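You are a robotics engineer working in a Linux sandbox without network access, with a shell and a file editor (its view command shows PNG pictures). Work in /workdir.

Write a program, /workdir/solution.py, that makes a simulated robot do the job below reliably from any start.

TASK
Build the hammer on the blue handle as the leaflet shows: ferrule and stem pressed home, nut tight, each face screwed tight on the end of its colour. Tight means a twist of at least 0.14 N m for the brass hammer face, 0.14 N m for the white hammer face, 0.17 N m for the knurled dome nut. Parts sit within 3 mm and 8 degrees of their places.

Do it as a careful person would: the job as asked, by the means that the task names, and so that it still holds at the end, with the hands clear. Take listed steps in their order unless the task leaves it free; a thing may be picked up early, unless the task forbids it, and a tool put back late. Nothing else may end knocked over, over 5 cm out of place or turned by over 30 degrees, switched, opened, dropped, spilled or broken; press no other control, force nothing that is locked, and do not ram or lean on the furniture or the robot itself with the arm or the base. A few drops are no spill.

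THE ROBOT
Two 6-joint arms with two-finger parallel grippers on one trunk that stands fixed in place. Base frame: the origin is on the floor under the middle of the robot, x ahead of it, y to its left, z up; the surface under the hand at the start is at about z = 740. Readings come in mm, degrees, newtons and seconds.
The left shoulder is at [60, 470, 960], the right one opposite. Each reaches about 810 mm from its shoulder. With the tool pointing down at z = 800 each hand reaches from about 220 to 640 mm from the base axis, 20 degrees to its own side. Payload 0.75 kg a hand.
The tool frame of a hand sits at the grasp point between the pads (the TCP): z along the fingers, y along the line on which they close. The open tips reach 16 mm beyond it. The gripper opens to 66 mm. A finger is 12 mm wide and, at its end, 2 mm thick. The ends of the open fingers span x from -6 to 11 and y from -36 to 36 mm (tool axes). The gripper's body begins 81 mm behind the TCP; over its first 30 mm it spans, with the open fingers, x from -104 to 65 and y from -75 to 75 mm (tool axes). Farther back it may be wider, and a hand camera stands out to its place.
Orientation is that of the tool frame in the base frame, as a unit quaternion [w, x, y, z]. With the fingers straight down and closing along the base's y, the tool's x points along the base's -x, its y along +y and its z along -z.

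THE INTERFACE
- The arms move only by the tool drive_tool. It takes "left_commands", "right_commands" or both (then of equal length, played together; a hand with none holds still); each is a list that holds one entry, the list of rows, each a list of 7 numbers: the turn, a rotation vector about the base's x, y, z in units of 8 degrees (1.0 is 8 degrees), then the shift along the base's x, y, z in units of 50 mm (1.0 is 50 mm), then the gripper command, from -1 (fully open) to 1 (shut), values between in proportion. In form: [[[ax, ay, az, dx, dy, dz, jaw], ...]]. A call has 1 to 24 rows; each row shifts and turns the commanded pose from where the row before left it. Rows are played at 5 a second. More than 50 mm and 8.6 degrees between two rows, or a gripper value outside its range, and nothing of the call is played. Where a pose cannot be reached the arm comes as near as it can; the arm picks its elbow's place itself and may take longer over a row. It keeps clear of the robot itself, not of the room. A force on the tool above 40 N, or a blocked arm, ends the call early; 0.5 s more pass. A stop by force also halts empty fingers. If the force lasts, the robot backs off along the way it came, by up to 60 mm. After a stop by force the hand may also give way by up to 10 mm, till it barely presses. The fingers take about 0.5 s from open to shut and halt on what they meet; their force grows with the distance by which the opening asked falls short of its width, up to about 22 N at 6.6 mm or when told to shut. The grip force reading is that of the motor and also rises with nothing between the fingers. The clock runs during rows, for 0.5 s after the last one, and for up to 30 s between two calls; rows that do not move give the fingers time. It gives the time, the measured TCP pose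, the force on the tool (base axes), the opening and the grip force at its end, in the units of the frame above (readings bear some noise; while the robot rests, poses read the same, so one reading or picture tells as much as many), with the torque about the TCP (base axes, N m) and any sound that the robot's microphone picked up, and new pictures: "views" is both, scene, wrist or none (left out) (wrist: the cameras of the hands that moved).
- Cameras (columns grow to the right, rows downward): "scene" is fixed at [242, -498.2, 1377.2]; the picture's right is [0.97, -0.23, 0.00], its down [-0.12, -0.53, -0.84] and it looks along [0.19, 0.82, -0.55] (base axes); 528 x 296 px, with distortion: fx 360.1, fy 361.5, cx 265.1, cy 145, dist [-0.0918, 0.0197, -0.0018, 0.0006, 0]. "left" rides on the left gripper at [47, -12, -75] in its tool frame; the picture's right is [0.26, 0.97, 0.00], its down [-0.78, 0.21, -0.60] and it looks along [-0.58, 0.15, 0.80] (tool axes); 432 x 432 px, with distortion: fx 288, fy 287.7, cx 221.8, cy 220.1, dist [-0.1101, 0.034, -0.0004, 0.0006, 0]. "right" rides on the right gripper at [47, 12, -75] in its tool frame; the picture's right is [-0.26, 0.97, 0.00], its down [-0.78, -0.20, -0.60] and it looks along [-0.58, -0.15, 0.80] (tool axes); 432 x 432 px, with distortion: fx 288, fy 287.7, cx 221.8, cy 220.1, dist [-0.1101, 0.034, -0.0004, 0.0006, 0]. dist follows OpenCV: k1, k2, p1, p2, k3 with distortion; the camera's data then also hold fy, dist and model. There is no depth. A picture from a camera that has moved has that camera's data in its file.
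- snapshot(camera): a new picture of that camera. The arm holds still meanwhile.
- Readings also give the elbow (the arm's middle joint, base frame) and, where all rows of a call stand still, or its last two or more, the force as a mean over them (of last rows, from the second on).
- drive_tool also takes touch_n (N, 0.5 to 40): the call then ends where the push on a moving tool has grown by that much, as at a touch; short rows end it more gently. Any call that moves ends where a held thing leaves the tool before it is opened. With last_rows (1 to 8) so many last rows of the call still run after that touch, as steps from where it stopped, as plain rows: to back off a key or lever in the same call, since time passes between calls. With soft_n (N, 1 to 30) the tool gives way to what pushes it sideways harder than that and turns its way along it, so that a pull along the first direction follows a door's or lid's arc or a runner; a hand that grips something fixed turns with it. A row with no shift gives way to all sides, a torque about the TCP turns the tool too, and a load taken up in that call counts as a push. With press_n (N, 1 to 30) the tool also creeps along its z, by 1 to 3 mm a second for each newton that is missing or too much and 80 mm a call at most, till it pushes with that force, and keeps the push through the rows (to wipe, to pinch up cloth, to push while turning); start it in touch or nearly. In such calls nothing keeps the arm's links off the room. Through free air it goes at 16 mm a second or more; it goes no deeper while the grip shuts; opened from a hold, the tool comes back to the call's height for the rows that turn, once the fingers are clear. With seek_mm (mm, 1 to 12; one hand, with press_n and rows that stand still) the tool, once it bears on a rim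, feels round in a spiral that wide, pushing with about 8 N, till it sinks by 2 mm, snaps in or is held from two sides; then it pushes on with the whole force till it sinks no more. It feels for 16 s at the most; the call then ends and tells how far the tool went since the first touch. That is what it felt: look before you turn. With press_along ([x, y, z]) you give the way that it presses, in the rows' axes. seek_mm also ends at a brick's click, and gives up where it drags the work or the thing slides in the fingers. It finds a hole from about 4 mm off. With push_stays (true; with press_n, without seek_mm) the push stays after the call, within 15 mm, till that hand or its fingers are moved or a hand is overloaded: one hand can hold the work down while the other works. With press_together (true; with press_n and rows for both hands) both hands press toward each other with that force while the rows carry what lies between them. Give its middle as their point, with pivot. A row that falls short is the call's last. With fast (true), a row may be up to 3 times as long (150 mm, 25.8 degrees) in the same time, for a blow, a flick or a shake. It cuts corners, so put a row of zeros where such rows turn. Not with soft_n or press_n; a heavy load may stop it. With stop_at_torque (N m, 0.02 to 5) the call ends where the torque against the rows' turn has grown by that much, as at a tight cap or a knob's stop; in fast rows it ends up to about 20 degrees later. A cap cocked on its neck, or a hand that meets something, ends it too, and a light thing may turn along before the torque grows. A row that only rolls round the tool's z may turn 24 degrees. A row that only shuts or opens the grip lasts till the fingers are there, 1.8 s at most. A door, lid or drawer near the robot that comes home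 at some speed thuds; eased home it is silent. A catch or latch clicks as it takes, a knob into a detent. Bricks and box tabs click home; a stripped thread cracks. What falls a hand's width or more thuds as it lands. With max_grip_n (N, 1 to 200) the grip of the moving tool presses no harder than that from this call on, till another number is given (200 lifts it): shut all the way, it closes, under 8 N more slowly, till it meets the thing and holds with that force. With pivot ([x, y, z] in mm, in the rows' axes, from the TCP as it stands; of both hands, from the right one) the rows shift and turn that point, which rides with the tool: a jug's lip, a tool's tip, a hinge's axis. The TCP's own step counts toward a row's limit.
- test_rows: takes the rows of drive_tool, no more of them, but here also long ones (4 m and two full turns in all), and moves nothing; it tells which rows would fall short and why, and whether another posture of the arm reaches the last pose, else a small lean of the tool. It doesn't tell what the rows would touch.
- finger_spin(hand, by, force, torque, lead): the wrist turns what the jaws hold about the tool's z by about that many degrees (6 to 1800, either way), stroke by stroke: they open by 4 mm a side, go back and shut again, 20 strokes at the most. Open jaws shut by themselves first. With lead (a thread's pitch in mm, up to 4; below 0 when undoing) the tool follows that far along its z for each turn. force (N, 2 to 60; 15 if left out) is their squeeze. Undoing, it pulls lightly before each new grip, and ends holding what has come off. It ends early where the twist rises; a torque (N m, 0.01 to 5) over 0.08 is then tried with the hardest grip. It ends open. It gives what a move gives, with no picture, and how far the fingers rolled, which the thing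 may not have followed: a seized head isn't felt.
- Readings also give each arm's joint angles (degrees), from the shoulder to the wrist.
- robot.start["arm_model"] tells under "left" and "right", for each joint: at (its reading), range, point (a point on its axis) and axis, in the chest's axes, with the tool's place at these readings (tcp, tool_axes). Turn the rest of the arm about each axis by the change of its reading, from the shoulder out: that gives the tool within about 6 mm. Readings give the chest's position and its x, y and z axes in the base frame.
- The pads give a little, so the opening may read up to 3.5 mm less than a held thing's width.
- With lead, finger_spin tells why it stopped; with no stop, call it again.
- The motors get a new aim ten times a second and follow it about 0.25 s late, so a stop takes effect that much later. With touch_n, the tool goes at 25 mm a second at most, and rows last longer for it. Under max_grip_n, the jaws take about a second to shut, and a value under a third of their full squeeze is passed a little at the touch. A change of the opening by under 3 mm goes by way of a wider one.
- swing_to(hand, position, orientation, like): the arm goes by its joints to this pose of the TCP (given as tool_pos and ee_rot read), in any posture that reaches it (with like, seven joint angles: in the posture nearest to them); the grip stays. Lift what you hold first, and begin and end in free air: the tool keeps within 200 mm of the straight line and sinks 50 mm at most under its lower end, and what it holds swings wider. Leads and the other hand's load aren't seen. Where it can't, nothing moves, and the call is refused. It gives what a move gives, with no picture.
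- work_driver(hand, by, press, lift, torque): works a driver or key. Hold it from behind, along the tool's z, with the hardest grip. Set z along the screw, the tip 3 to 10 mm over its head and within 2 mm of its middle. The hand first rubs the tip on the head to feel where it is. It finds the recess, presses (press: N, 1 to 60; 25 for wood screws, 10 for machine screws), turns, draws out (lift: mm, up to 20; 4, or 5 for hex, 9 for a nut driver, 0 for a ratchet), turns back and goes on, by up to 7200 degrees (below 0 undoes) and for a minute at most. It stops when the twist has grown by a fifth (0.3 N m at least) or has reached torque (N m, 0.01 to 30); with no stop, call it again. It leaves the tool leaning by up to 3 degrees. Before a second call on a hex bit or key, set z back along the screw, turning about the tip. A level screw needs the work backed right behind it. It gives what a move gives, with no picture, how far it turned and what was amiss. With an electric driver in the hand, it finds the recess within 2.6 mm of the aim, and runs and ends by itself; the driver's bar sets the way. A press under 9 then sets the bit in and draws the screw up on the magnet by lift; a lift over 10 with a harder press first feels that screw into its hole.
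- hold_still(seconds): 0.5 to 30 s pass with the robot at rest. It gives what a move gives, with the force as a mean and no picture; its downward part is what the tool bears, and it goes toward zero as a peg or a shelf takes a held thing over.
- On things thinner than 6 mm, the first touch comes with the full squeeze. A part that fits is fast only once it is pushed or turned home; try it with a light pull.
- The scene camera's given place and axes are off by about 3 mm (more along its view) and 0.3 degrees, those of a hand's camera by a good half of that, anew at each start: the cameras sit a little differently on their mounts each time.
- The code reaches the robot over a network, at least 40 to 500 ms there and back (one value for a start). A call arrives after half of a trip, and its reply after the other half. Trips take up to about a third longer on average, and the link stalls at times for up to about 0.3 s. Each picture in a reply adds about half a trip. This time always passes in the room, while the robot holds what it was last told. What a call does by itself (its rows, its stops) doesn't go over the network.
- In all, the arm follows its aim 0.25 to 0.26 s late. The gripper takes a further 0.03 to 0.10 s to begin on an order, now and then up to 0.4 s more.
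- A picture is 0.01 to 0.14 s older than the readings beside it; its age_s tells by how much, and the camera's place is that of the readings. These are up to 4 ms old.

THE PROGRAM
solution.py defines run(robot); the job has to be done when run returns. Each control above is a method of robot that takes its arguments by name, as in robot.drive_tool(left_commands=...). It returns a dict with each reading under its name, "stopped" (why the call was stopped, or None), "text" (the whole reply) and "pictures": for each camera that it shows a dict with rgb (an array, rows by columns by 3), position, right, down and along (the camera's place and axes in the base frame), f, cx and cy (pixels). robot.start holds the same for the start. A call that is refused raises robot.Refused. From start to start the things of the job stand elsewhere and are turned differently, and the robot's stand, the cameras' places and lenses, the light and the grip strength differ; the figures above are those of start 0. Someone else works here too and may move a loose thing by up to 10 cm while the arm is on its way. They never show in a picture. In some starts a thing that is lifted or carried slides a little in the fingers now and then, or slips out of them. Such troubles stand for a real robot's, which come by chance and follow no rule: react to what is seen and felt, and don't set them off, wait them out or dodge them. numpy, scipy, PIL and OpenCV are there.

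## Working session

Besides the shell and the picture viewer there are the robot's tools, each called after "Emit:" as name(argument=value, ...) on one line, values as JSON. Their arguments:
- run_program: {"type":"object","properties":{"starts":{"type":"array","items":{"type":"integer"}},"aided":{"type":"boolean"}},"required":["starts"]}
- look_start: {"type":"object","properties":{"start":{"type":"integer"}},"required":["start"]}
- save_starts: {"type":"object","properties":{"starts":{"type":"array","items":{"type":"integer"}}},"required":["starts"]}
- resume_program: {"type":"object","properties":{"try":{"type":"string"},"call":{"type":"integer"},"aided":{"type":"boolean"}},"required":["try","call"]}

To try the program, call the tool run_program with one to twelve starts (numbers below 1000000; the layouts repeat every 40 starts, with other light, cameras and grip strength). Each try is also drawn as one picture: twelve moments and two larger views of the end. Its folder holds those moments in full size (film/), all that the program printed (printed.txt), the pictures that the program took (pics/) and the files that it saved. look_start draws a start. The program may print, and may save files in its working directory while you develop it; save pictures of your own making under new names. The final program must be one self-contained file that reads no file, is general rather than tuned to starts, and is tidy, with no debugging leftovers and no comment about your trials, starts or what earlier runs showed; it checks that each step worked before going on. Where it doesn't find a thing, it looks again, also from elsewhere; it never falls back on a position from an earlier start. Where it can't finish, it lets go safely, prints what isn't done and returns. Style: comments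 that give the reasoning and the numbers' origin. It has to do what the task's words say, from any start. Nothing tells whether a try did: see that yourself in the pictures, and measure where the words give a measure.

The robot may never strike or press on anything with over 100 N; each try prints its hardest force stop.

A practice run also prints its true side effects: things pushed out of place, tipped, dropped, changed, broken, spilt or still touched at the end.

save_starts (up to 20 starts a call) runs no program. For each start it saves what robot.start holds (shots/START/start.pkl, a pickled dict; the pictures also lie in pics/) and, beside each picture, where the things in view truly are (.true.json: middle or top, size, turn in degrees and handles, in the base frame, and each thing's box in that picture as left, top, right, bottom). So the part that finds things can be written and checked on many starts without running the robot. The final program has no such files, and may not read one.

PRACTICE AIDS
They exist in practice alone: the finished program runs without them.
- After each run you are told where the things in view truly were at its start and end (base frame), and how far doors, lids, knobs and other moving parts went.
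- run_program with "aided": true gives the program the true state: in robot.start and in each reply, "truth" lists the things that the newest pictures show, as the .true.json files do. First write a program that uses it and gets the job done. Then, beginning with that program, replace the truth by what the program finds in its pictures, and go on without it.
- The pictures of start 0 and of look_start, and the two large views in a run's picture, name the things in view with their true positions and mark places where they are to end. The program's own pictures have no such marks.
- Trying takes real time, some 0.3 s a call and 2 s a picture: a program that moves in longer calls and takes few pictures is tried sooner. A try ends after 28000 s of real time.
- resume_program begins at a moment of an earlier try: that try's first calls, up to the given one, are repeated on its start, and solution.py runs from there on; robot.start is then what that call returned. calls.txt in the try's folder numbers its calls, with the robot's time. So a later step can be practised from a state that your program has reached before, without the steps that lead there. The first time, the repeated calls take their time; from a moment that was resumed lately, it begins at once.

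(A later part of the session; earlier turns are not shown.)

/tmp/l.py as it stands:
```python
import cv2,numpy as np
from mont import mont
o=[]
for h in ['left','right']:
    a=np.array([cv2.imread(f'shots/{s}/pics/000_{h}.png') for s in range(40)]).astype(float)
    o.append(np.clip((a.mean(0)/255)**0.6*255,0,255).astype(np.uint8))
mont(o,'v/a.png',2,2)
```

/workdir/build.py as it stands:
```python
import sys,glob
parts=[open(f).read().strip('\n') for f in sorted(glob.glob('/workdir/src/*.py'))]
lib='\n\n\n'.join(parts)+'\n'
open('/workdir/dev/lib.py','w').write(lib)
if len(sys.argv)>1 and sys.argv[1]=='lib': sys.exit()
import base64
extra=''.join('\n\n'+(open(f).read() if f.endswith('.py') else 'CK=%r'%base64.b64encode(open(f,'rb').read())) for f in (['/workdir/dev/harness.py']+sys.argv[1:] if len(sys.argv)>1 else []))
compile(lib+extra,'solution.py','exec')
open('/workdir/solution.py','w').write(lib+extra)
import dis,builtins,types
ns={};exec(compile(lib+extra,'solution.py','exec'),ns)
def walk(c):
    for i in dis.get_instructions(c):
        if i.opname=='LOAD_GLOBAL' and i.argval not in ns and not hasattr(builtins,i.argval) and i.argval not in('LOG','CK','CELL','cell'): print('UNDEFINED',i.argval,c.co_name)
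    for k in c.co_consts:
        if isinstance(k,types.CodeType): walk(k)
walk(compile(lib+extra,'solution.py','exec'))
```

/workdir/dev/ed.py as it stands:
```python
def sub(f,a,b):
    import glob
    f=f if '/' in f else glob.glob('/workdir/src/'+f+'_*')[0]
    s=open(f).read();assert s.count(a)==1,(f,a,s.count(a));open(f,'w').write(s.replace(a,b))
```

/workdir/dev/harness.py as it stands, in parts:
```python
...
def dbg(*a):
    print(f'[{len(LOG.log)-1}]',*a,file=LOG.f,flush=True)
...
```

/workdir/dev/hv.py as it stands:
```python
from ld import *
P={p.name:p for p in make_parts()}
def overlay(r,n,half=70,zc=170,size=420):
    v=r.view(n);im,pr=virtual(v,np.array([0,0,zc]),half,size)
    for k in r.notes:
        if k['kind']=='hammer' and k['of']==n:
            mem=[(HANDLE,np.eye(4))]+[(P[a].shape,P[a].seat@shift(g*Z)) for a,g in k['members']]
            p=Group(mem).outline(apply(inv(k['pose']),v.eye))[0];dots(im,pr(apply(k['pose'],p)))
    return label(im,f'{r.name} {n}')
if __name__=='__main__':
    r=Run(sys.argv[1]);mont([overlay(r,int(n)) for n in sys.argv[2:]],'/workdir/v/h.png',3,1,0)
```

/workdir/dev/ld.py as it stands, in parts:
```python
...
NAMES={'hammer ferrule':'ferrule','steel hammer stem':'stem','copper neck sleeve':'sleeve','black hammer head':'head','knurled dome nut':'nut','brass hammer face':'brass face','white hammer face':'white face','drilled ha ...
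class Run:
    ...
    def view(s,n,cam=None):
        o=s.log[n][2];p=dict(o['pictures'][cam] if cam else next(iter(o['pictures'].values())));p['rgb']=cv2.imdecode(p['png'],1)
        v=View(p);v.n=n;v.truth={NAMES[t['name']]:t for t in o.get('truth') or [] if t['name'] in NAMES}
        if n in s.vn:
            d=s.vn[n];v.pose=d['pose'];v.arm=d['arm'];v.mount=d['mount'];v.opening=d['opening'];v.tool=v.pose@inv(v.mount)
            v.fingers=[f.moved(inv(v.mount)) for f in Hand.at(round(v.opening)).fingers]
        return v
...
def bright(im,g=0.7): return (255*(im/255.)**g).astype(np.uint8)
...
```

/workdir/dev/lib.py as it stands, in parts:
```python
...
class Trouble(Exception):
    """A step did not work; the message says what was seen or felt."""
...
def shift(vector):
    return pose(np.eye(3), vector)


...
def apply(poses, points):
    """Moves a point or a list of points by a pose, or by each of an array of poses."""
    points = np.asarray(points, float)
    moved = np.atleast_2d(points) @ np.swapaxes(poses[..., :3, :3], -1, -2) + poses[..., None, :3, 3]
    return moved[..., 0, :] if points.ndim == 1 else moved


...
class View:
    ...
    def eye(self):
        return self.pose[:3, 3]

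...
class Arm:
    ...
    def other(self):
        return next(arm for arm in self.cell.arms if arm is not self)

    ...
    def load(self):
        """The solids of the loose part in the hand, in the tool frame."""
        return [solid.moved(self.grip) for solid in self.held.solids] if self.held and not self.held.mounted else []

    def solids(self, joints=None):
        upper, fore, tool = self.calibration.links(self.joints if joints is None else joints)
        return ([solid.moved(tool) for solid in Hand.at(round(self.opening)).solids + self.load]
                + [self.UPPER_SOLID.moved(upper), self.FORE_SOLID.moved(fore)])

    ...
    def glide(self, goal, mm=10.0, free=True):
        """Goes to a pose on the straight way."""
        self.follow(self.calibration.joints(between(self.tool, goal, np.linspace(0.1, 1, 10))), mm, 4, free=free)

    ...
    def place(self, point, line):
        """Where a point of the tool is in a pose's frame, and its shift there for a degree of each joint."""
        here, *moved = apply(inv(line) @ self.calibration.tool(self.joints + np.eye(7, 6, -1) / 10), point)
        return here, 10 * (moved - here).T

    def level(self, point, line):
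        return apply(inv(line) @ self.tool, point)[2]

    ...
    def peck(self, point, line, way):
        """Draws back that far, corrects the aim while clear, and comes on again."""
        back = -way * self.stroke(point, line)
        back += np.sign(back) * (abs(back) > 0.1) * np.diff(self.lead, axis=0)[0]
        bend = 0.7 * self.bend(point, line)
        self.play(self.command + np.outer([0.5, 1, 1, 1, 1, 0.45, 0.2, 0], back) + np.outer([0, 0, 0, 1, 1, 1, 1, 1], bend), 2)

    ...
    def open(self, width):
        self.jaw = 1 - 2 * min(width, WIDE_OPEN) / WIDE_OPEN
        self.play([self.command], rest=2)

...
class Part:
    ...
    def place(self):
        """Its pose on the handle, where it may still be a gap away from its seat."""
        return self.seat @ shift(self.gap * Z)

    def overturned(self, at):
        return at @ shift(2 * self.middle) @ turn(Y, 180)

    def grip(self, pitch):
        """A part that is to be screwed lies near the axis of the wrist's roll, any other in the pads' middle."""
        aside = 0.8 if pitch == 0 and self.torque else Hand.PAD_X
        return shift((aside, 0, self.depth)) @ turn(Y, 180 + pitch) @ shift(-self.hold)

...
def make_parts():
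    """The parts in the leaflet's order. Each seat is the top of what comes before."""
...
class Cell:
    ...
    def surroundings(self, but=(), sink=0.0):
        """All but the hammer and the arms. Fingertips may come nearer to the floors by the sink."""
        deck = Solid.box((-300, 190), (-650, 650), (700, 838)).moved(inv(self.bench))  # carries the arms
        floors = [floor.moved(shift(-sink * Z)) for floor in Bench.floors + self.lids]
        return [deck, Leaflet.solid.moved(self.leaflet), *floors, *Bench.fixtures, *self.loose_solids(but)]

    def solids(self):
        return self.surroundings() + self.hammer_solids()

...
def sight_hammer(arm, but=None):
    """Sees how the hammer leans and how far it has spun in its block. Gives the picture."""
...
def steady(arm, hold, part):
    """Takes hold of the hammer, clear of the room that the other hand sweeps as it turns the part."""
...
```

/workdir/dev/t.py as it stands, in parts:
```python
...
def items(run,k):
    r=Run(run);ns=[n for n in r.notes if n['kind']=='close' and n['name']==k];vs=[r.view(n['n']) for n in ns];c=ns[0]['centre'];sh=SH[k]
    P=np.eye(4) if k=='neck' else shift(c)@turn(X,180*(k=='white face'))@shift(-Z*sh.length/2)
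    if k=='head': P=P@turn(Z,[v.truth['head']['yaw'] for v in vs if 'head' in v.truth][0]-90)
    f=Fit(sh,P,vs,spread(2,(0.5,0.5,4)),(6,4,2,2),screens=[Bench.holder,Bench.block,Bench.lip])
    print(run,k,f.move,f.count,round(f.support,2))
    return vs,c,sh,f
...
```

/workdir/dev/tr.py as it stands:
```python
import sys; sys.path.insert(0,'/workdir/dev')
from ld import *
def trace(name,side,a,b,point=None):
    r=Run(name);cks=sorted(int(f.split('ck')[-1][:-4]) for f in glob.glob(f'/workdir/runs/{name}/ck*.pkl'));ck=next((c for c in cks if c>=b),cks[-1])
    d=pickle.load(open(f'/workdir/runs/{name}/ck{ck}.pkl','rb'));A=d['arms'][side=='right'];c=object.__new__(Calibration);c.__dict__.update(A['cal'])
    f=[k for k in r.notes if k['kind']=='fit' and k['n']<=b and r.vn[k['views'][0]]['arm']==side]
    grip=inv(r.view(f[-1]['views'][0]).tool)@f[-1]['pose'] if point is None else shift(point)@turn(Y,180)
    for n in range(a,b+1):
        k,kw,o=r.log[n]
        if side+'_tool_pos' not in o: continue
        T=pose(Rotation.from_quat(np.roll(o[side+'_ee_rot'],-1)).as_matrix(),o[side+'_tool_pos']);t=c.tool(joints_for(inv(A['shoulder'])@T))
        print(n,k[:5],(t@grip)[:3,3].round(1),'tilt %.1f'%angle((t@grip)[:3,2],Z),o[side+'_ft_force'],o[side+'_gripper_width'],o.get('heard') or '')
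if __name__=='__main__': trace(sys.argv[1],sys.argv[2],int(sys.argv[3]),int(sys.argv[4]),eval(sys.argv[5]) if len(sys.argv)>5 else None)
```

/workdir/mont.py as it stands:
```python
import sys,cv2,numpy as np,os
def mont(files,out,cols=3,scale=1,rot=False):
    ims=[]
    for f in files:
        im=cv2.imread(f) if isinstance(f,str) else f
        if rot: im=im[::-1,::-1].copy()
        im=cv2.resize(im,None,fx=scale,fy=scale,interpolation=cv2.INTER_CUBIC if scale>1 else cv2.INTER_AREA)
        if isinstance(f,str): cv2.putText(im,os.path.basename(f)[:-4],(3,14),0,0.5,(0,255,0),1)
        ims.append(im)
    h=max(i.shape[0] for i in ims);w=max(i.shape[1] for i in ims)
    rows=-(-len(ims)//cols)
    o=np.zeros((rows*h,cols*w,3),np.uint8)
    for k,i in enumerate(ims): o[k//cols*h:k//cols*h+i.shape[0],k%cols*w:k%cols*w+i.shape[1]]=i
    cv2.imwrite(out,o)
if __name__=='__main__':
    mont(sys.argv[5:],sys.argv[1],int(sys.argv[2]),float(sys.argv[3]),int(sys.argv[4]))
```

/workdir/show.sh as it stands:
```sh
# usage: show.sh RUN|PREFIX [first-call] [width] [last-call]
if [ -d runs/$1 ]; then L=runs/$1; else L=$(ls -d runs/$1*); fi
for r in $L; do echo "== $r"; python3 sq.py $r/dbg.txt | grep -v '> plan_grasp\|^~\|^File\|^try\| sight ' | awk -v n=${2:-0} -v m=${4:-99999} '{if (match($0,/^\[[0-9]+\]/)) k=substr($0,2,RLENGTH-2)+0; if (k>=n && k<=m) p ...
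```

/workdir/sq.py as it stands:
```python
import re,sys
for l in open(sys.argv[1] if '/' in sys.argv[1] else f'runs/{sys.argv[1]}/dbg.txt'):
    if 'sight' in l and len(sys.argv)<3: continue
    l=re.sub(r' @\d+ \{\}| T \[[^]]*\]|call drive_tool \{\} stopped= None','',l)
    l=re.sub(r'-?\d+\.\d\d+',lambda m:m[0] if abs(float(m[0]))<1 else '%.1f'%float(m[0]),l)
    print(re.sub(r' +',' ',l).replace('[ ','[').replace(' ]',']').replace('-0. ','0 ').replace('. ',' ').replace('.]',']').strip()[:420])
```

```bash
cd /workdir && python3 dev/tr.py 055_start65 left 54 84 "(3.5,0,16.1)"; python3 - <<'E'
import sys;sys.path.insert(0,'/workdir/dev')
from ld import *
from hv import overlay
r=Run('055_start65')
for n in (40,51,53,54,85,88):
    print(n,[(t['centre'],t['tilt']) for t in r.log[n][2].get('truth') or [] if 'handle' in t['name']])
ims=[overlay(r,54,70,150)]+[cv2.resize(bright(r.view(n).rgb[...,::-1]),(420,420)) for n in (85,88)]
mont(ims,'/workdir/v/h.png',3,1,0)
E
```

```text
55 drive [  5.   -0.2 160.6] tilt 8.5 [-10.4, 9.8, -2.0] 26.3 
56 drive [  5.5   0.9 166.3] tilt 8.7 [-12.3, 12.0, -3.2] 26.3 
57 drive [  7.9   0.7 162. ] tilt 9.0 [9.1, -9.1, 2.3] 26.3 
58 drive [  6.7   2.3 161. ] tilt 8.6 [-0.3, -1.0, -0.4] 26.3 
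59 drive [  6.7   2.4 161. ] tilt 8.6 [4.2, -5.5, 0.7] 26.3 
60 drive [  6.2   2.8 159.4] tilt 8.4 [10.0, -11.3, 2.4] 26.3 
61 drive [  5.8   3.2 159.4] tilt 8.2 [-0.4, 0.4, -2.2] 26.3 
62 drive [  5.5   1.5 162.9] tilt 8.3 [-9.3, 8.2, -3.6] 26.3 
63 drive [  5.8   0.7 156.5] tilt 7.8 [-11.8, 11.1, 0.6] 26.3 
64 drive [  6.1   0.5 154.9] tilt 7.8 [-9.5, 8.4, 4.0] 26.0 
65 drive [  6.2   0.4 154.5] tilt 7.7 [-9.9, 9.7, 3.6] 26.0 
66 drive [  5.5   1.7 154.5] tilt 7.5 [-10.0, 10.3, 3.5] 26.0 
67 drive [  5.8   1.3 154.4] tilt 7.5 [-8.5, 8.3, 5.2] 26.0 
68 drive [  6.    0.9 154.4] tilt 7.8 [0.1, -1.1, 7.6] 26.0 
69 drive [  5.5   1.1 154.2] tilt 7.6 [-1.6, 1.2, 6.6] 26.0 
70 drive [  6.    0.8 154.3] tilt 7.5 [-12.0, 11.2, 3.1] 26.0 
71 drive [  6.1  -0.2 153.8] tilt 7.8 [-6.8, 6.6, 8.4] 26.0 
72 drive [  6.6   1.5 154.1] tilt 7.6 [-10.0, 10.1, 6.7] 26.0 
73 drive [  6.8   0.2 153. ] tilt 8.1 [7.9, -8.7, 15.1] 26.0 
74 drive [  5.3   1.6 149.6] tilt 7.5 [7.7, -9.0, 11.9] 25.7 
75 drive [  3.8   3.5 149.4] tilt 7.0 [-6.3, 4.1, 4.2] 25.7 
76 drive [  5.    1.7 149. ] tilt 7.2 [6.7, -9.5, 10.8] 25.7 
77 drive [  3.2   0.2 148.3] tilt 6.7 [-5.8, 6.1, 6.4] 25.7 
78 drive [  1.5  -0.7 147.8] tilt 6.0 [-7.4, 9.0, 9.8] 25.7 
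79 drive [ -0.1  -1.5 146.7] tilt 5.5 [7.7, -7.0, 17.8] 25.7 
80 drive [  1.9  -2.8 146.7] tilt 5.8 [13.4, -13.1, 5.2] 25.7 
81 swing [  1.6  -2.4 148.8] tilt 5.7 [-13.2, 14.3, -4.6] 25.7 
82 swing [  1.7  -2.4 148.9] tilt 5.7 [-14.0, 13.5, -3.4] 25.7 
83 drive [  1.6  -2.1 163. ] tilt 5.4 [-13.3, 14.3, -5.1] 25.7 
84 drive [-34.2  -5.4 198. ] tilt 101.5 [-0.6, -0.8, 2.1] 25.7 
40 [([485.0, 55.0, 833.0], 0)]
51 [([485.0, 55.0, 833.0], 0)]
53 [([485.0, 55.0, 833.0], 0)]
54 [([485.0, 55.0, 833.0], 0)]
85 [([433.0, -17.0, 965.0], 99)]
88 [([482.0, -47.0, 768.0], 91)]
```

View /workdir/v/h.png

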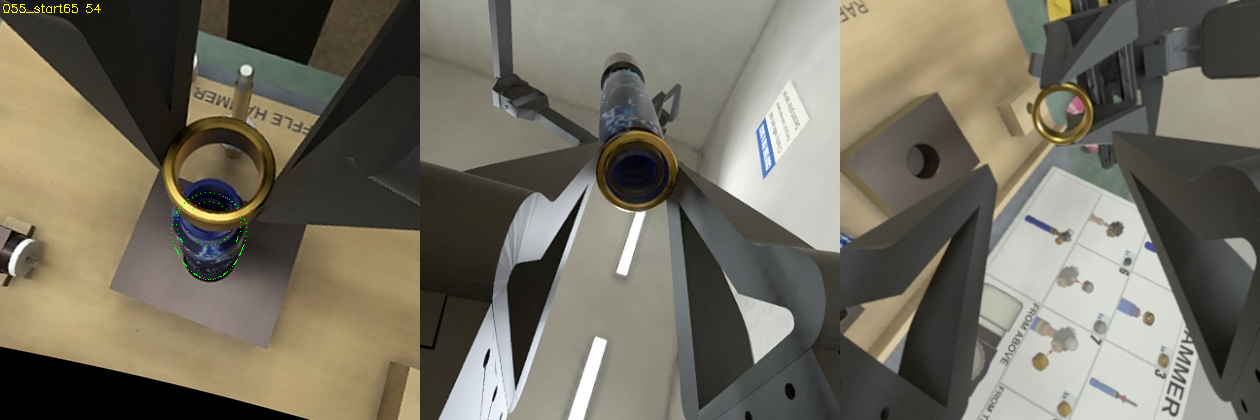

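```bash
cd /workdir && cat > dev/t18.py <<'E'
import sys,re,glob
import numpy as np
S={}
for f in sorted(glob.glob('/workdir/runs/05[1-9]*/dbg.txt')):
    L=open(f).read().split('\n');part=None;name=f.split('/')[-2]
    for i,l in enumerate(L):
        m=re.search(r'> take \w+ (.*) t ',l)
        if m: part=m.group(1)
        if '> bring' in l and part in('ferrule','stem','sleeve'):
            h=next((x for x in L[i:i+8] if '] hammer' in x),None)
            if not h: continue
            n,c,s=re.search(r'\[(\d+)\] hammer \w (\d+) ([\d.]+)',h).groups();p=np.array(re.findall(r'\[([^\]]*)\]',h)[2].split(),float)
            e=next((x for x in L[i:] if 'press_home' in x or 'TROUBLE' in x),'[0]');a=next((x for x in L[i:] if 'pass_ledge' in x),'[0]')
            k=int(re.search(r'\[(\d+)\]',e).group(1))-int(re.search(r'\[(\d+)\]',a).group(1))
            S.setdefault(part,[]).append((np.hypot(*p[:2]),f'{name[1:3]}_{name[9:]}:{n}',int(c),float(s),k))
for p,v in S.items():
    v.sort(reverse=True)
    print(p,' '.join('%s(%.1f n%d s%.2f k%d)'%(x[1],x[0],*x[2:]) for x in v[:7]))
    print('   rest',' '.join('%.1f/%d/%d'%(x[0],100*x[3],x[4]) for x in v[7:]))
E
python3 dev/t18.py; bash show.sh 055_start69 1 170 | grep -B3 -A1 "TROUBLE\|take right sleeve" | grep -v "checkpoint\|--" | head -30
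```

```text
ferrule 55_65:54(6.1 n201 s0.50 k14) 54_26:53(5.0 n194 s0.58 k17) 55_65:157(4.9 n169 s0.20 k2) 55_65:433(4.6 n192 s0.07 k2) 55_65:527(4.5 n188 s0.08 k3) 55_65:629(4.3 n188 s0.08 k2) 55_65:210(3.8 n174 s0.09 k2)
   rest 3.7/47/12 3.7/8/3 3.4/46/11 3.1/8/3 3.1/35/31 2.9/8/2 2.9/62/31 2.1/56/3 2.1/6/2 2.0/53/2 2.0/34/2 1.8/6/2 1.7/64/29 1.6/56/3 1.5/57/3 1.5/46/2 1.5/61/3 1.5/43/2 1.5/7/3 1.4/60/7 1.4/54/3 1.3/41/31 1.3/44/2 1.3/53/8 1.3/41/9 1.3/60/5 1.3/61/3 1.3/47/2 1.3/63/3 1.2/63/3 1.2/56/3 1.2/70/3 1.1/51/7 1.1/50/2 1.1/61/3 1.0/49/2 1.0/66/2 1.0/45/2 0.9/59/4 0.9/40/3 0.8/50/2 0.8/54/5 0.8/53/3 0.8/57/2 0.7/62/2 0.7/59/2 0.6/50/5 0.6/55/2 0.5/44/2 0.5/54/2 0.3/62/3 0.2/50/2
stem 53_31:89(3.1 n17 s0.30 k4) 54_12:96(3.0 n201 s0.39 k14) 52_17:163(2.5 n222 s0.49 k6) 52_39:86(1.9 n272 s0.61 k3) 51_22:92(1.8 n278 s0.60 k3) 52_36:116(1.8 n247 s0.64 k3) 52_35:97(1.7 n197 s0.49 k5)
   rest 1.5/52/3 1.5/45/6 1.5/57/4 1.4/56/3 1.4/56/3 1.4/54/3 1.3/66/5 1.3/47/3 1.3/56/4 1.2/71/3 1.2/67/3 1.1/69/3 1.1/69/3 1.1/52/4 1.1/64/9 1.0/68/4 1.0/62/3 1.0/55/3 0.9/48/3 0.9/68/4 0.9/71/4 0.8/47/6 0.8/66/4 0.7/50/3 0.7/47/4 0.7/69/12 0.7/46/4 0.7/54/4 0.5/63/3 0.4/57/3 0.4/56/3 0.4/57/3 0.4/61/3 0.3/63/3 0.3/56/3 0.3/62/10 0.0/0/3
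sleeve 53_4:142(3.0 n88 s0.38 k4) 54_6:119(2.0 n317 s0.68 k4) 54_30:105(1.8 n284 s0.48 k4) 51_21:133(1.8 n309 s0.56 k4) 54_5:166(1.6 n255 s0.49 k5) 51_36:127(1.6 n253 s0.52 k4) 55_38:171(1.5 n261 s0.40 k4)
   rest 1.2/35/5 1.2/71/5 1.1/71/4 1.0/33/4 1.0/68/4 0.9/63/5 0.9/48/4 0.9/64/5 0.8/60/6 0.8/67/4 0.8/70/6 0.8/89/4 0.8/53/5 0.8/74/4 0.8/71/5 0.7/73/4 0.7/61/5 0.6/72/6 0.6/65/6 0.6/54/5 0.6/63/7 0.6/66/5 0.5/69/4 0.5/66/5 0.4/67/8 0.4/57/5 0.3/56/4 0.3/69/4 0.3/63/5 0.3/73/5 0.3/57/4 0.2/76/5 0.2/62/11 0.2/60/4 0.2/75/6 0.1/84/4 0.0/0/8
[120] < plan_grasp 11.8 right pitch 40 open 41
[125] seen sleeve 68 0.90 [-1.3 -0.6 0.1]
[125] seen head 79 0.86 [0.1 -0.5 -0.3]
[125] > take right sleeve t 361
[130] TROUBLE the right hand stopped 10 mm short of the sleeve @ slide_on fetch pick take
[150] < plan_grasp 12.2 right pitch 30 open 41
[155] seen sleeve 86 0.75 [0.1 -0.8 -0.4]
[155] seen head 264 0.76 [0.2 -0.9 -0]
[155] > take right sleeve t 452
[161] TROUBLE the right hand stopped 10 mm short of the sleeve @ slide_on fetch pick take
[179] < plan_grasp 12.5 right pitch 31 open 35
[184] seen sleeve 93 0.76 [-0.1 -0.4 -0.3]
[184] seen head 268 0.78 [0 -0.7 -0]
[184] > take right sleeve t 534
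[189] TROUBLE the right hand stopped 9 mm short of the sleeve @ slide_on fetch pick take
[209] < plan_grasp 11.7 right pitch 31 open 41
[213] seen sleeve 93 0.74 [-0.1 -0.6 -0.3]
[213] seen head 268 0.75 [0.3 -0.7 -0.1]
[213] > take right sleeve t 618
[226] inhand right at [-3.2 1.3 24.0] pitch 27.2 w 19.6 66 0.75 centre [126.8 -122.4 38.5] tilt 2.4 TRUTH sleeve [126 -121 39] tilt 2 yaw 171.0
```

```bash
cd /workdir && cat > dev/t19.py <<'E'
import sys,re,os;sys.path.insert(0,'/workdir/dev')
from ld import *
P={p.name:p for p in make_parts()};D=[]
for f in sorted(glob.glob('/workdir/runs/05[1-9]*/log.pkl')):
    name=f.split('/')[-2];r=Run(name)
    if not any(o.get('truth') for _,_,o in r.log): continue
    H=next(np.array(t['centre'])+(10,0,-7) for _,_,o in r.log for t in o.get('truth') or [] if t['name']=='hammer parts board')
    N=[k for k in r.notes if k['kind'] in('fit','hammer')];prev=np.eye(4)
    for a,b in zip(N,N[1:]):
        if a['kind']=='hammer': prev=a['pose']
        if a['kind']=='fit' and b['kind']=='hammer' and b['of']==a['views'][0]+1 and a['name'] in('ferrule','stem','sleeve','head'):
            if name=='055_start65' and b['of']>60 or name=='053_start26': continue
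            t={NAMES.get(t['name']):np.array(t['centre'])-H for t in r.log[b['of']][2]['truth']};p=P[a['name']]
            if p.name not in t: continue
            e=(apply(a['pose'],p.middle)-t[p.name])[:2];top=p.seat[2,3]+p.ledges[0]
            v=r.view(b['of']);v.light
            D.append(dict(run=name,part=p.name,e=e,fit=apply(b['pose'],top*Z)[:2],prev=prev,n=b['of'],load=a['pose'],members=b['members'],pic=r.log[b['of']][2],vn=r.vn[b['of']],t=t))
pickle.dump(D,open('/tmp/brings.pkl','wb'))
for part in('ferrule','stem','sleeve','head'):
    e=np.array([d['e'] for d in D if d['part']==part]);f=np.array([d['fit'] for d in D if d['part']==part])
    print(part,len(e),'e mean',e.mean(0),'sd',e.std(0),'fit median',np.median(f,0),'sd',f.std(0),'|e|',np.percentile(norm(e,axis=1),[50,80,95,100]),'|e-f|',np.percentile(norm(e-f,axis=1),[50,80,95,100]))
E
python3 dev/t19.py
```

```text
ferrule 46 e mean [-0.34  0.22] sd [0.46 0.37] fit median [-0.23  0.38] sd [1.34 0.82] |e| [0.6  0.85 1.22 1.29] |e-f| [1.07 1.37 3.98 5.33]
stem 43 e mean [-0.35  0.01] sd [0.67 0.63] fit median [-0.56  0.35] sd [0.83 0.5 ] |e| [0.75 1.12 1.61 2.86] |e-f| [0.89 1.67 3.23 4.13]
sleeve 43 e mean [-0.4  0. ] sd [0.28 0.4 ] fit median [-0.13  0.15] sd [0.79 0.72] |e| [0.65 0.81 0.95 0.99] |e-f| [0.83 1.3  2.18 3.64]
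head 45 e mean [-0.58 -0.08] sd [0.36 0.43] fit median [0. 0.] sd [0.39 0.71] |e| [0.66 1.03 1.37 1.46] |e-f| [0.73 0.96 1.49 2.84]
```

```bash
cd /workdir/dev && python3 - <<'E'
from ld import *
D=pickle.load(open('/tmp/brings.pkl','rb'))
for part in('ferrule','stem','sleeve','head'):
    d=[d for d in D if d['part']==part and (part=='ferrule' or 'ferrule' in d['t'])]
    e=np.array([x['e']+(0 if part=='ferrule' else x['t']['ferrule'][:2] if part=='stem' else x['t'].get('stem',x['t']['ferrule'])[:2]) for x in d]);f=np.array([x['fit'] for x in d])
    print(part,len(e))
    for nm,g in(('none',0*f),('full',f),('half',f/2),('half gated',f/2*(norm(f,axis=1)<2)[:,None]),('gated',f*(norm(f,axis=1)<2)[:,None])): print('  ',nm,np.percentile(norm(e-g,axis=1),[50,80,95,100]))
E
```

```text
ferrule 46
   none [0.6  0.85 1.22 1.29]
   full [1.07 1.37 3.98 5.33]
   half [0.69 1.09 2.34 3.2 ]
   half gated [0.65 0.95 1.25 1.95]
   gated [1.03 1.26 1.45 2.72]
stem 43
   none [0.86 1.39 1.72 2.86]
   full [0.76 1.53 3.23 4.13]
   half [0.76 1.4  2.71 3.04]
   half gated [0.7  1.14 1.79 3.04]
   gated [0.75 1.45 2.06 3.24]
sleeve 43
   none [0.7  0.96 1.58 1.86]
   full [0.51 1.15 1.62 3.64]
   half [0.53 0.93 1.24 1.95]
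   half gated [0.5  0.89 1.23 1.54]
   gated [0.49 1.14 1.58 2.48]
head 39
   none [0.63 1.   1.4  1.46]
   full [0.74 1.07 1.55 2.84]
   half [0.72 0.97 1.25 1.33]
   half gated [0.7  0.94 1.21 1.33]
   gated [0.73 0.97 1.47 1.49]
```

```bash
cd /workdir && python3 dev/tr.py 055_start69 right 125 130 "(3.5,0,16.1)"; python3 dev/tr.py 055_start69 right 156 160 "(3.5,0,16.1)"; python3 dev/tr.py 055_start69 right 185 188 "(3.5,0,16.1)"; python3 dev/tr.py 055_start69 right 214 224 "(3.5,0,16.1)"; grep -h "\] hammer" runs/05[1-5]*/dbg.txt | grep -o "hammer . [0-9]* [0-9.]*" | awk '$3>100{print int($4*20)/20}' | sort -n | uniq -c | head -8; grep -H "\] hammer" runs/05[1-5]*/dbg.txt | grep -v "start65\|053_start26" | sed 's/:.*\] hammer/ hammer/' | awk '$4>100 && $5<0.3{print $1,$4,$5}' | head; cd dev; python3 - <<'E'
from ld import *
r=Run('055_start69')
mont([cv2.resize(bright(r.view(n).rgb[...,::-1]),(420,420)) for n in (125,155,213)],'/workdir/v/h.png',3,1,0)
E
```

```text
126 drive [ 111.5 -123.9   35.2] tilt 37.6 [-11.8, -13.8, 3.9] 41.0 
127 drive [ 113.1 -122.4   36.7] tilt 38.0 [-3.4, -5.3, 0.7] 41.0 
128 drive [ 121.8 -116.5   27.2] tilt 38.3 [-13.6, -13.5, 7.1] 41.0 
129 drive [ 122.  -116.5   27.2] tilt 38.3 [-12.9, -12.3, 7.4] 41.0 
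130 drive [  96.8 -124.1   43.8] tilt 35.7 [12.9, 15.8, -4.9] 41.0 
156 drive [ 114.  -124.1   35. ] tilt 29.2 [-9.4, -8.6, 1.9] 41.0 
157 drive [ 114.4 -124.1   35.7] tilt 29.2 [-10.4, -10.5, 0.5] 41.0 
158 drive [ 117.1 -123.4   40. ] tilt 29.9 [-10.7, -10.0, 0.5] 41.0 
159 drive [ 124.9 -115.9   26.4] tilt 30.1 [-13.7, -13.4, 7.1] 40.8 
160 drive [ 125.2 -115.9   26.4] tilt 30.2 [-13.2, -12.7, 7.2] 41.0 
185 drive [ 114.7 -125.1   36. ] tilt 30.0 [-13.6, -12.3, 2.1] 35.0 
186 drive [ 116.6 -123.5   38.1] tilt 30.6 [-8.9, -9.8, -0.1] 35.0 
187 drive [ 125.2 -116.1   24.3] tilt 30.7 [-14.5, -13.0, 7.9] 35.0 
188 drive [ 125.5 -116.    24.3] tilt 30.7 [-12.8, -12.0, 7.1] 35.0 
214 drive [ 116.8 -122.1   37.7] tilt 30.0 [-4.9, -3.8, 1.8] 41.0 
215 drive [ 127.8 -118.    19.9] tilt 29.7 [-9.5, -8.6, 4.7] 41.0 
216 drive [ 127.8 -118.    19.9] tilt 29.8 [-2.7, -1.9, 1.4] 41.1 
217 drive [ 129.1 -118.5   20. ] tilt 29.9 [3.2, 4.0, 1.5] 41.0 
218 drive [ 129.7 -118.7   18. ] tilt 30.4 [11.9, 12.9, 3.1] 41.0 
219 drive [ 129.8 -118.9   17.8] tilt 30.2 [6.3, 7.4, -0.5] 41.5 
220 drive [ 129.7 -119.2   18. ] tilt 30.3 [-0.8, -1.0, 0.4] 41.7 
221 drive [ 129.5 -119.7   17.4] tilt 29.7 [13.4, 14.2, -1.0] 41.8 
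222 drive [ 129.5 -119.7   17.5] tilt 29.7 [9.7, 10.0, 1.9] 41.7 
223 drive [ 129.6 -119.7   17.5] tilt 29.7 [6.9, 6.1, 2.1] 41.7 
224 drive [ 128.4 -118.6   18.2] tilt 29.7 [7.3, 7.2, 1.7] 19.6 
     10 0.05
      1 0.2
     10 0.3
     19 0.35
     43 0.4
     67 0.45
     79 0.5
    187 0.55
```

View /workdir/v/h.png

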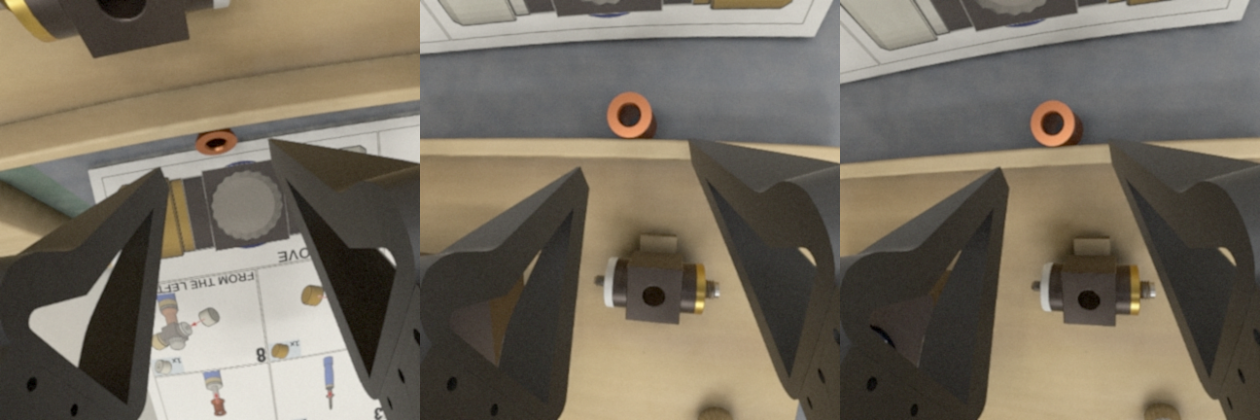

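```bash
cd /workdir && python3 - <<'E'
import sys;sys.path.insert(0,'dev')
from ed import sub
sub('j','''    if fit.support > 0.35:
        cell.hammer''','''    if fit.count > 100 and fit.support < 0.15:  # it gives at least 0.3 even where it is half hidden
        raise Trouble("the handle is not seen in its block")
    if fit.support > 0.35:
        cell.hammer''')
sub('j','''    sight_hammer(arm)
    seat = cell.hammer @ seat
    arm.glide(seat''','''    sight_hammer(arm)
    if not (part.torque or part.mishaps):
        # Left alone it stands within 1 mm of its hole's middle. That is surer than a picture in which the part hides it.
        cell.hammer = np.eye(4)
    seat = cell.hammer @ seat
    arm.glide(seat''')
sub('j','''        part.mounted, arm.grip = False, part.overturned(arm.grip)
''','''        steady(arm.other, arm.cell.handle, part)  # or else the handle might come out of its block with it
        part.mounted, arm.grip = False, part.overturned(arm.grip)
''')
sub('k','''cell.surroundings() + room, opening)''','''cell.surroundings() + arm.other.solids() + room, opening)''')
sub('l','''            foot = arm.place(arm.grip[:3, 3], seat)[0]
''','''            foot = arm.place(apply(arm.grip, part.middle), seat)[0] - part.middle  # whichever way up it is
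''')
E
ls runs/055_start65/ck*.pkl runs/055_start68/ck*.pkl | xargs -n1 basename | tr '\n' ' '; bash show.sh 055_start68 40 170 100 | grep -v "match\|seen\|plan_grasp\|checkpoint"; bash show.sh 055_start38 40 170 140 | grep -v "match\|seen\|plan_grasp\|checkpoint"
```

```text
ck164.pkl ck225.pkl ck276.pkl ck338.pkl ck38.pkl ck391.pkl ck440.pkl ck487.pkl ck539.pkl ck589.pkl ck638.pkl ck684.pkl ck80.pkl ck134.pkl ck164.pkl ck193.pkl ck241.pkl ck42.pkl ck483.pkl ck614.pkl ck78.pkl ck781.pkl == runs/055_start68
[42] lids 2 missing []
[42] DONE
[42] > locate ferrule t 116
[45] > take left ferrule t 152
[52] inhand left at [2.0 0.25 13.0] pitch 9.2 w 26.1 109 0.83 centre [-171.0 50.3 35.5] tilt 0.7 TRUTH ferrule [-170 50 36] tilt 179 yaw 44.0
[52] > bring left t 162
[55] inhand left at [2.1 0.19 12.8] pitch 9.6 w 26.1 108 0.87 centre [-0.63 1.3 179.3] tilt 0.8 TRUTH ferrule [0 1 179] tilt 179 yaw -120.0
[56] hammer l 182 0.47 [-0.1 0.46 -0.53] [3.7 -0.2 203.6] TRUTH head [42 -135 21] t
[62] > pass_ledge left t 179
[74] > press_home left t 204
[78] TROUBLE the ferrule does not snap, so it is turned over @ slide_on lower
[81] > hand_over left t 216
[84] inhand left at [5.5 0.27 15.8] pitch 177.6 w 25.7 92 0.95 centre [-42.0 -153.8 229.9] tilt 95.6 TRUTH ferrule [-42 -154 230] tilt 96 yaw 24.0
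[87] > take right ferrule t 232
[96] inhand right at [2.4 -0.28 13.3] pitch 1.6 w 25.7 108 0.91 centre [-42.2 -152.5 228.8] tilt 95.8 TRUTH ferrule [-42 -153 228] tilt 96 yaw 25.0
[96] > put_down right t 248
[99] inhand right at [2.4 -0.25 13.1] pitch 1.7 w 25.7 110 0.97 centre [-89.6 -109.2 49.0] tilt 0.3 TRUTH ferrule [-89 -109 49] tilt 1 yaw 134.0
== runs/055_start38
[41] > look_closely t 115
[47] > look_closely t 157
[55] > look_closely t 189
[63] lids 2 missing []
[63] DONE
[63] > locate ferrule t 216
[68] > take left ferrule t 240
[76] inhand left at [3.8 0.25 13.0] pitch 2.8 w 26.2 109 0.73 centre [-83.7 41.7 49.3] tilt 1.1 TRUTH ferrule [-83 42 50] tilt 1 yaw 145.0
[76] > bring left t 252
[78] inhand left at [3.8 0.25 13.3] pitch 2.3 w 26.2 110 0.76 centre [-0.97 1.1 179.5] tilt 0.5 TRUTH ferrule [0 1 180] tilt 0 yaw -173.0
[79] hammer l 174 0.41 [-0.31 0.03 -1.1] [-0.42 1.3 203.7] TRUTH head [42 -135 21] t
[81] > pass_ledge left t 262
[112] TROUBLE the ferrule does not go on @ slide_on lower pass_ledge
[115] > bring left t 338
[117] inhand left at [3.8 0.24 13.1] pitch 4.0 w 26.2 111 0.83 centre [-0.4 0.86 180.1] tilt 1.4 TRUTH ferrule [0 1 180] tilt 1 yaw -173.0
[118] hammer l 180 0.4 [-0.07 0.19 -1.1] [0.18 0.87 204.0] TRUTH head [42 -135 21] t
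[120] > pass_ledge left t 344
[123] > press_home left t 350
[124] heard: snap
[130] hammer l 240 0.37 [-0.29 -0.13 -1.7] [-0.63 1.5 203.8] TRUTH head [42 -135 21] t
[130] gap ferrule 1.2 sup 0.63 ang 79 ferrule [-1 0 147] tilt 0 yaw -173.0
[130] DONE ferrule
[130] > locate stem t 363
[133] > take left stem t 370
[140] inhand left at [3.5 0.23 10.4] pitch 0.5 w 8.5 119 0.67 centre [77.3 60.7 92.1] tilt 1.3 TRUTH stem [79 60 92] tilt 1 yaw -19.0
[140] > bring left t 383
```

```bash
cd /workdir && python3 - <<'E'
import sys;sys.path.insert(0,'dev')
from ed import sub
sub('l','norm(foot[:2]) < 12','norm(foot[:2]) < 15')
E
python3 dev/tr.py 055_start38 left 80 125 | sed 's/ drive//;s/ tilt [0-9.]*//;s/ 26\.. *$//' | tr -s ' ' | paste - - | cut -c1-150
```

```text
80 [ 1.9 0.3 160.5] [0.9, -1.4, 3.2]	81 [ -0.2 0.8 159. ] [0.4, -1.8, 0.8]
82 [ -0.7 1.2 153.1] [-7.1, 9.3, 4.3]	83 [ -0.2 0.6 152.9] [-2.4, 2.7, 8.4]
84 [ -0.1 2.1 153. ] [-7.0, 8.7, 5.5]	85 [ 0.6 1.3 153.1] [2.0, -2.7, 8.3]
86 [ 0.3 1.5 153. ] [0.3, -1.0, 8.3]	87 [ 0. 1.7 153. ] [-2.0, 1.8, 7.0]
88 [ -0.5 1.5 152.9] [-3.9, 5.1, 7.5]	89 [ 0.1 0.8 152.8] [4.0, -4.8, 10.6]
90 [ -1.2 2.3 153. ] [-3.9, 4.0, 7.0]	91 [ -1.1 2.1 153. ] [-2.3, 3.6, 6.8]
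92 [ -1.2 2. 152.9] [-6.8, 9.5, 5.5]	93 [ -0.9 1.7 152.9] [-0.9, 1.4, 6.6]
94 [ -1.7 1.9 153. ] [-2.5, 3.2, 6.5]	95 [ -1.7 2. 153. ] [-8.0, 9.6, 5.6]
96 [ -2. 1.8 153.1] [-7.1, 9.4, 6.0]	97 [ -1.7 1.4 153. ] [-3.3, 5.5, 7.0]
98 [ -1.8 1.5 153. ] [-6.4, 8.1, 6.1]	99 [ -2. 1.7 153.1] [-4.1, 5.5, 7.1]
100 [ -0.5 0.7 153. ] [-2.8, 1.6, 7.9]	101 [ -1.1 1.2 153.2] [-5.1, 6.9, 6.4]
102 [ -1.9 0.1 153.1] [-2.5, 3.2, 6.7]	103 [ -1.5 -0.4 153.1] [-1.9, 2.5, 8.4]
104 [ -1.6 -0.3 153.1] [-4.5, 5.5, 6.6]	105 [ -1.4 -0.7 152.9] [-0.6, 1.5, 8.7]
106 [ -4.3 0.4 153.3] [-5.7, 7.9, 7.3]	107 [ -4. 0. 153.3] [-4.0, 5.2, 7.8]
108 [ -1.2 -2.2 153.3] [2.1, -2.1, 8.9]	109 [ -1. -2.2 153.1] [1.3, -2.0, 9.4]
110 [ -2.8 -0.4 152.9] [-1.6, 3.3, 8.1]	111 [ -3.2 0. 153.1] [-2.1, 2.8, 5.8]
112 [ -1.5 1.1 146.1] [-2.1, 3.5, 1.6]	113 swing [ -0.8 0.1 145.9] [3.6, -4.6, 1.6]
114 swing [ -0.7 -0. 145.8] [3.7, -5.9, 2.0]	115 [ -0.8 0.9 171.4] [0.1, 0.0, -5.9]
116 [ -0.6 1. 174.3] [11.5, -13.4, 1.3]	119 [ -0.3 -0.3 159.9] [9.6, -12.4, 0.5]
120 [ -0.7 0.6 158.1] [2.0, -3.8, -0.3]	121 [ -1.3 1.5 149.3] [2.4, -2.9, 2.8]
122 [ -1.3 1.6 146.8] [0.7, -1.4, 3.0]	123 [ -2.4 3.3 141.8] [-6.1, 8.1, 0.0]
124 [ -0.8 2.2 141.3] [3.0, -4.7, 6.6] 26.2 snap	125 [ -0.1 1.2 141.1] [8.0, -10.3, 2.5]
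```

```bash
cd /workdir && python3 - <<'E'
import sys;sys.path.insert(0,'dev')
from ed import sub
sub('j','''        if arm.level(foot, seat) < ledge - 5:
            return
        if arm.level(foot, seat) > before - 1.2:
            arm.peck(foot, seat @ shift([*arm.cell.random.normal(0, min(0.15 * count, 1.4), 2), 0]), 11)
''','''        if arm.level(foot, seat) > max(before - 1.2, ledge - 5):
            arm.peck(foot, seat @ shift([*arm.cell.random.normal(0, min(0.15 * count, 1.4), 2), 0]), 13)
        if arm.level(foot, seat) < ledge - 5:
            return
''')
E
echo "LAST=1" > /tmp/l.py; python3 build.py runs/055_start65/ck38.pkl /tmp/l.py dev/x17.py
```

```text
(no output)
```

Emit:
resume_program(try="055_start65", call=38, aided=true)

```text
start 65: the program ran to its end; ended at 251 s after 89 calls; force stops 0; side effects: none; picture: runs/056_start65/film.png
truly, at the start (base frame, mm): copper neck sleeve middle [441.0, -162.0, 771.0], turned 3.0 degrees; black hammer head middle [527.0, -80.0, 775.0], turned 101.0 degrees; hammer ferrule middle [483.0, 320.0, 746.0], turned 14.0 degrees; steel hammer stem middle [401.0, 43.0, 806.0], turned -4.0 degrees; knurled dome nut middle [313.0, 124.0, 749.0], turned -101.0 degrees; brass hammer face middle [382.0, -70.0, 763.0], turned -112.0 degrees; white hammer face middle [354.0, -19.0, 763.0], turned -84.0 degrees; drilled hammer handle middle [485.0, 55.0, 833.0], turned -90.0 degrees; steel holding block middle [485.0, 55.0, 772.0], turned -90.0 degrees; orange tin lid middle [400.0, -248.0, 747.0], turned -90.0 degrees; hammer parts board middle [475.0, 55.0, 761.0], turned -90.0 degrees; orange tin lid middle [490.0, -248.0, 747.0], turned -90.0 degrees; small wax tin middle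 [400.0, -335.0, 758.0], turned -90.0 degrees; yellow duster middle [443.0, 487.0, 761.0], its own corners [[488.0, 379.0, 741.0], [482.0, 458.0, 741.0], [391.0, 576.0, 743.0], [441.0, 396.0, 750.0]], 19% lying open; small wax tin middle [490.0, -335.0, 758.0], turned -90.0 degrees; polish bottle middle [400.0, -415.0, 783.0], turned -90.0 degrees
truly, at the end (base frame, mm): copper neck sleeve middle [441.0, -162.0, 771.0], turned 3.0 degrees; black hammer head middle [527.0, -80.0, 775.0], turned 101.0 degrees; hammer ferrule middle [485.0, 55.0, 901.0], turned 116.0 degrees; steel hammer stem middle [401.0, 43.0, 806.0], turned -4.0 degrees; knurled dome nut middle [313.0, 124.0, 749.0], turned -101.0 degrees; brass hammer face middle [382.0, -70.0, 763.0], turned -112.0 degrees; white hammer face middle [354.0, -19.0, 763.0], turned -84.0 degrees; polish bottle middle [490.0, -415.0, 783.0], turned -90.0 degrees; polish bottle middle [400.0, -415.0, 783.0], turned -90.0 degrees; small wax tin middle [490.0, -335.0, 758.0], turned -90.0 degrees; small wax tin middle [400.0, -335.0, 758.0], turned -90.0 degrees; yellow duster middle [443.0, 487.0, 761.0], its own corners [[488.0, 379.0, 741.0], [482.0, 458.0, 741.0], [391.0, 576.0, 743.0], [441.0, 396.0, 750.0]], 19% lying open; orange tin lid middle [490.0, -248.0, 747.0], turned -90.0 degrees; brown polish stand middle [590.0, -356.0, 755.0], turned -90.0 degrees; orange tin lid middle [400.0, -248.0, 747.0], turned -90.0 degrees; pink cloth middle [686.0, 434.0, 764.0], its own corners [[691.0, 541.0, 741.0], [680.0, 447.0, 741.0], [624.0, 396.0, 782.0], [670.0, 500.0, 751.0]], 23% lying open
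Trouble: the ferrule does not snap, so it is turned over
calls 90 real 147 cpu 6 rss 227
```

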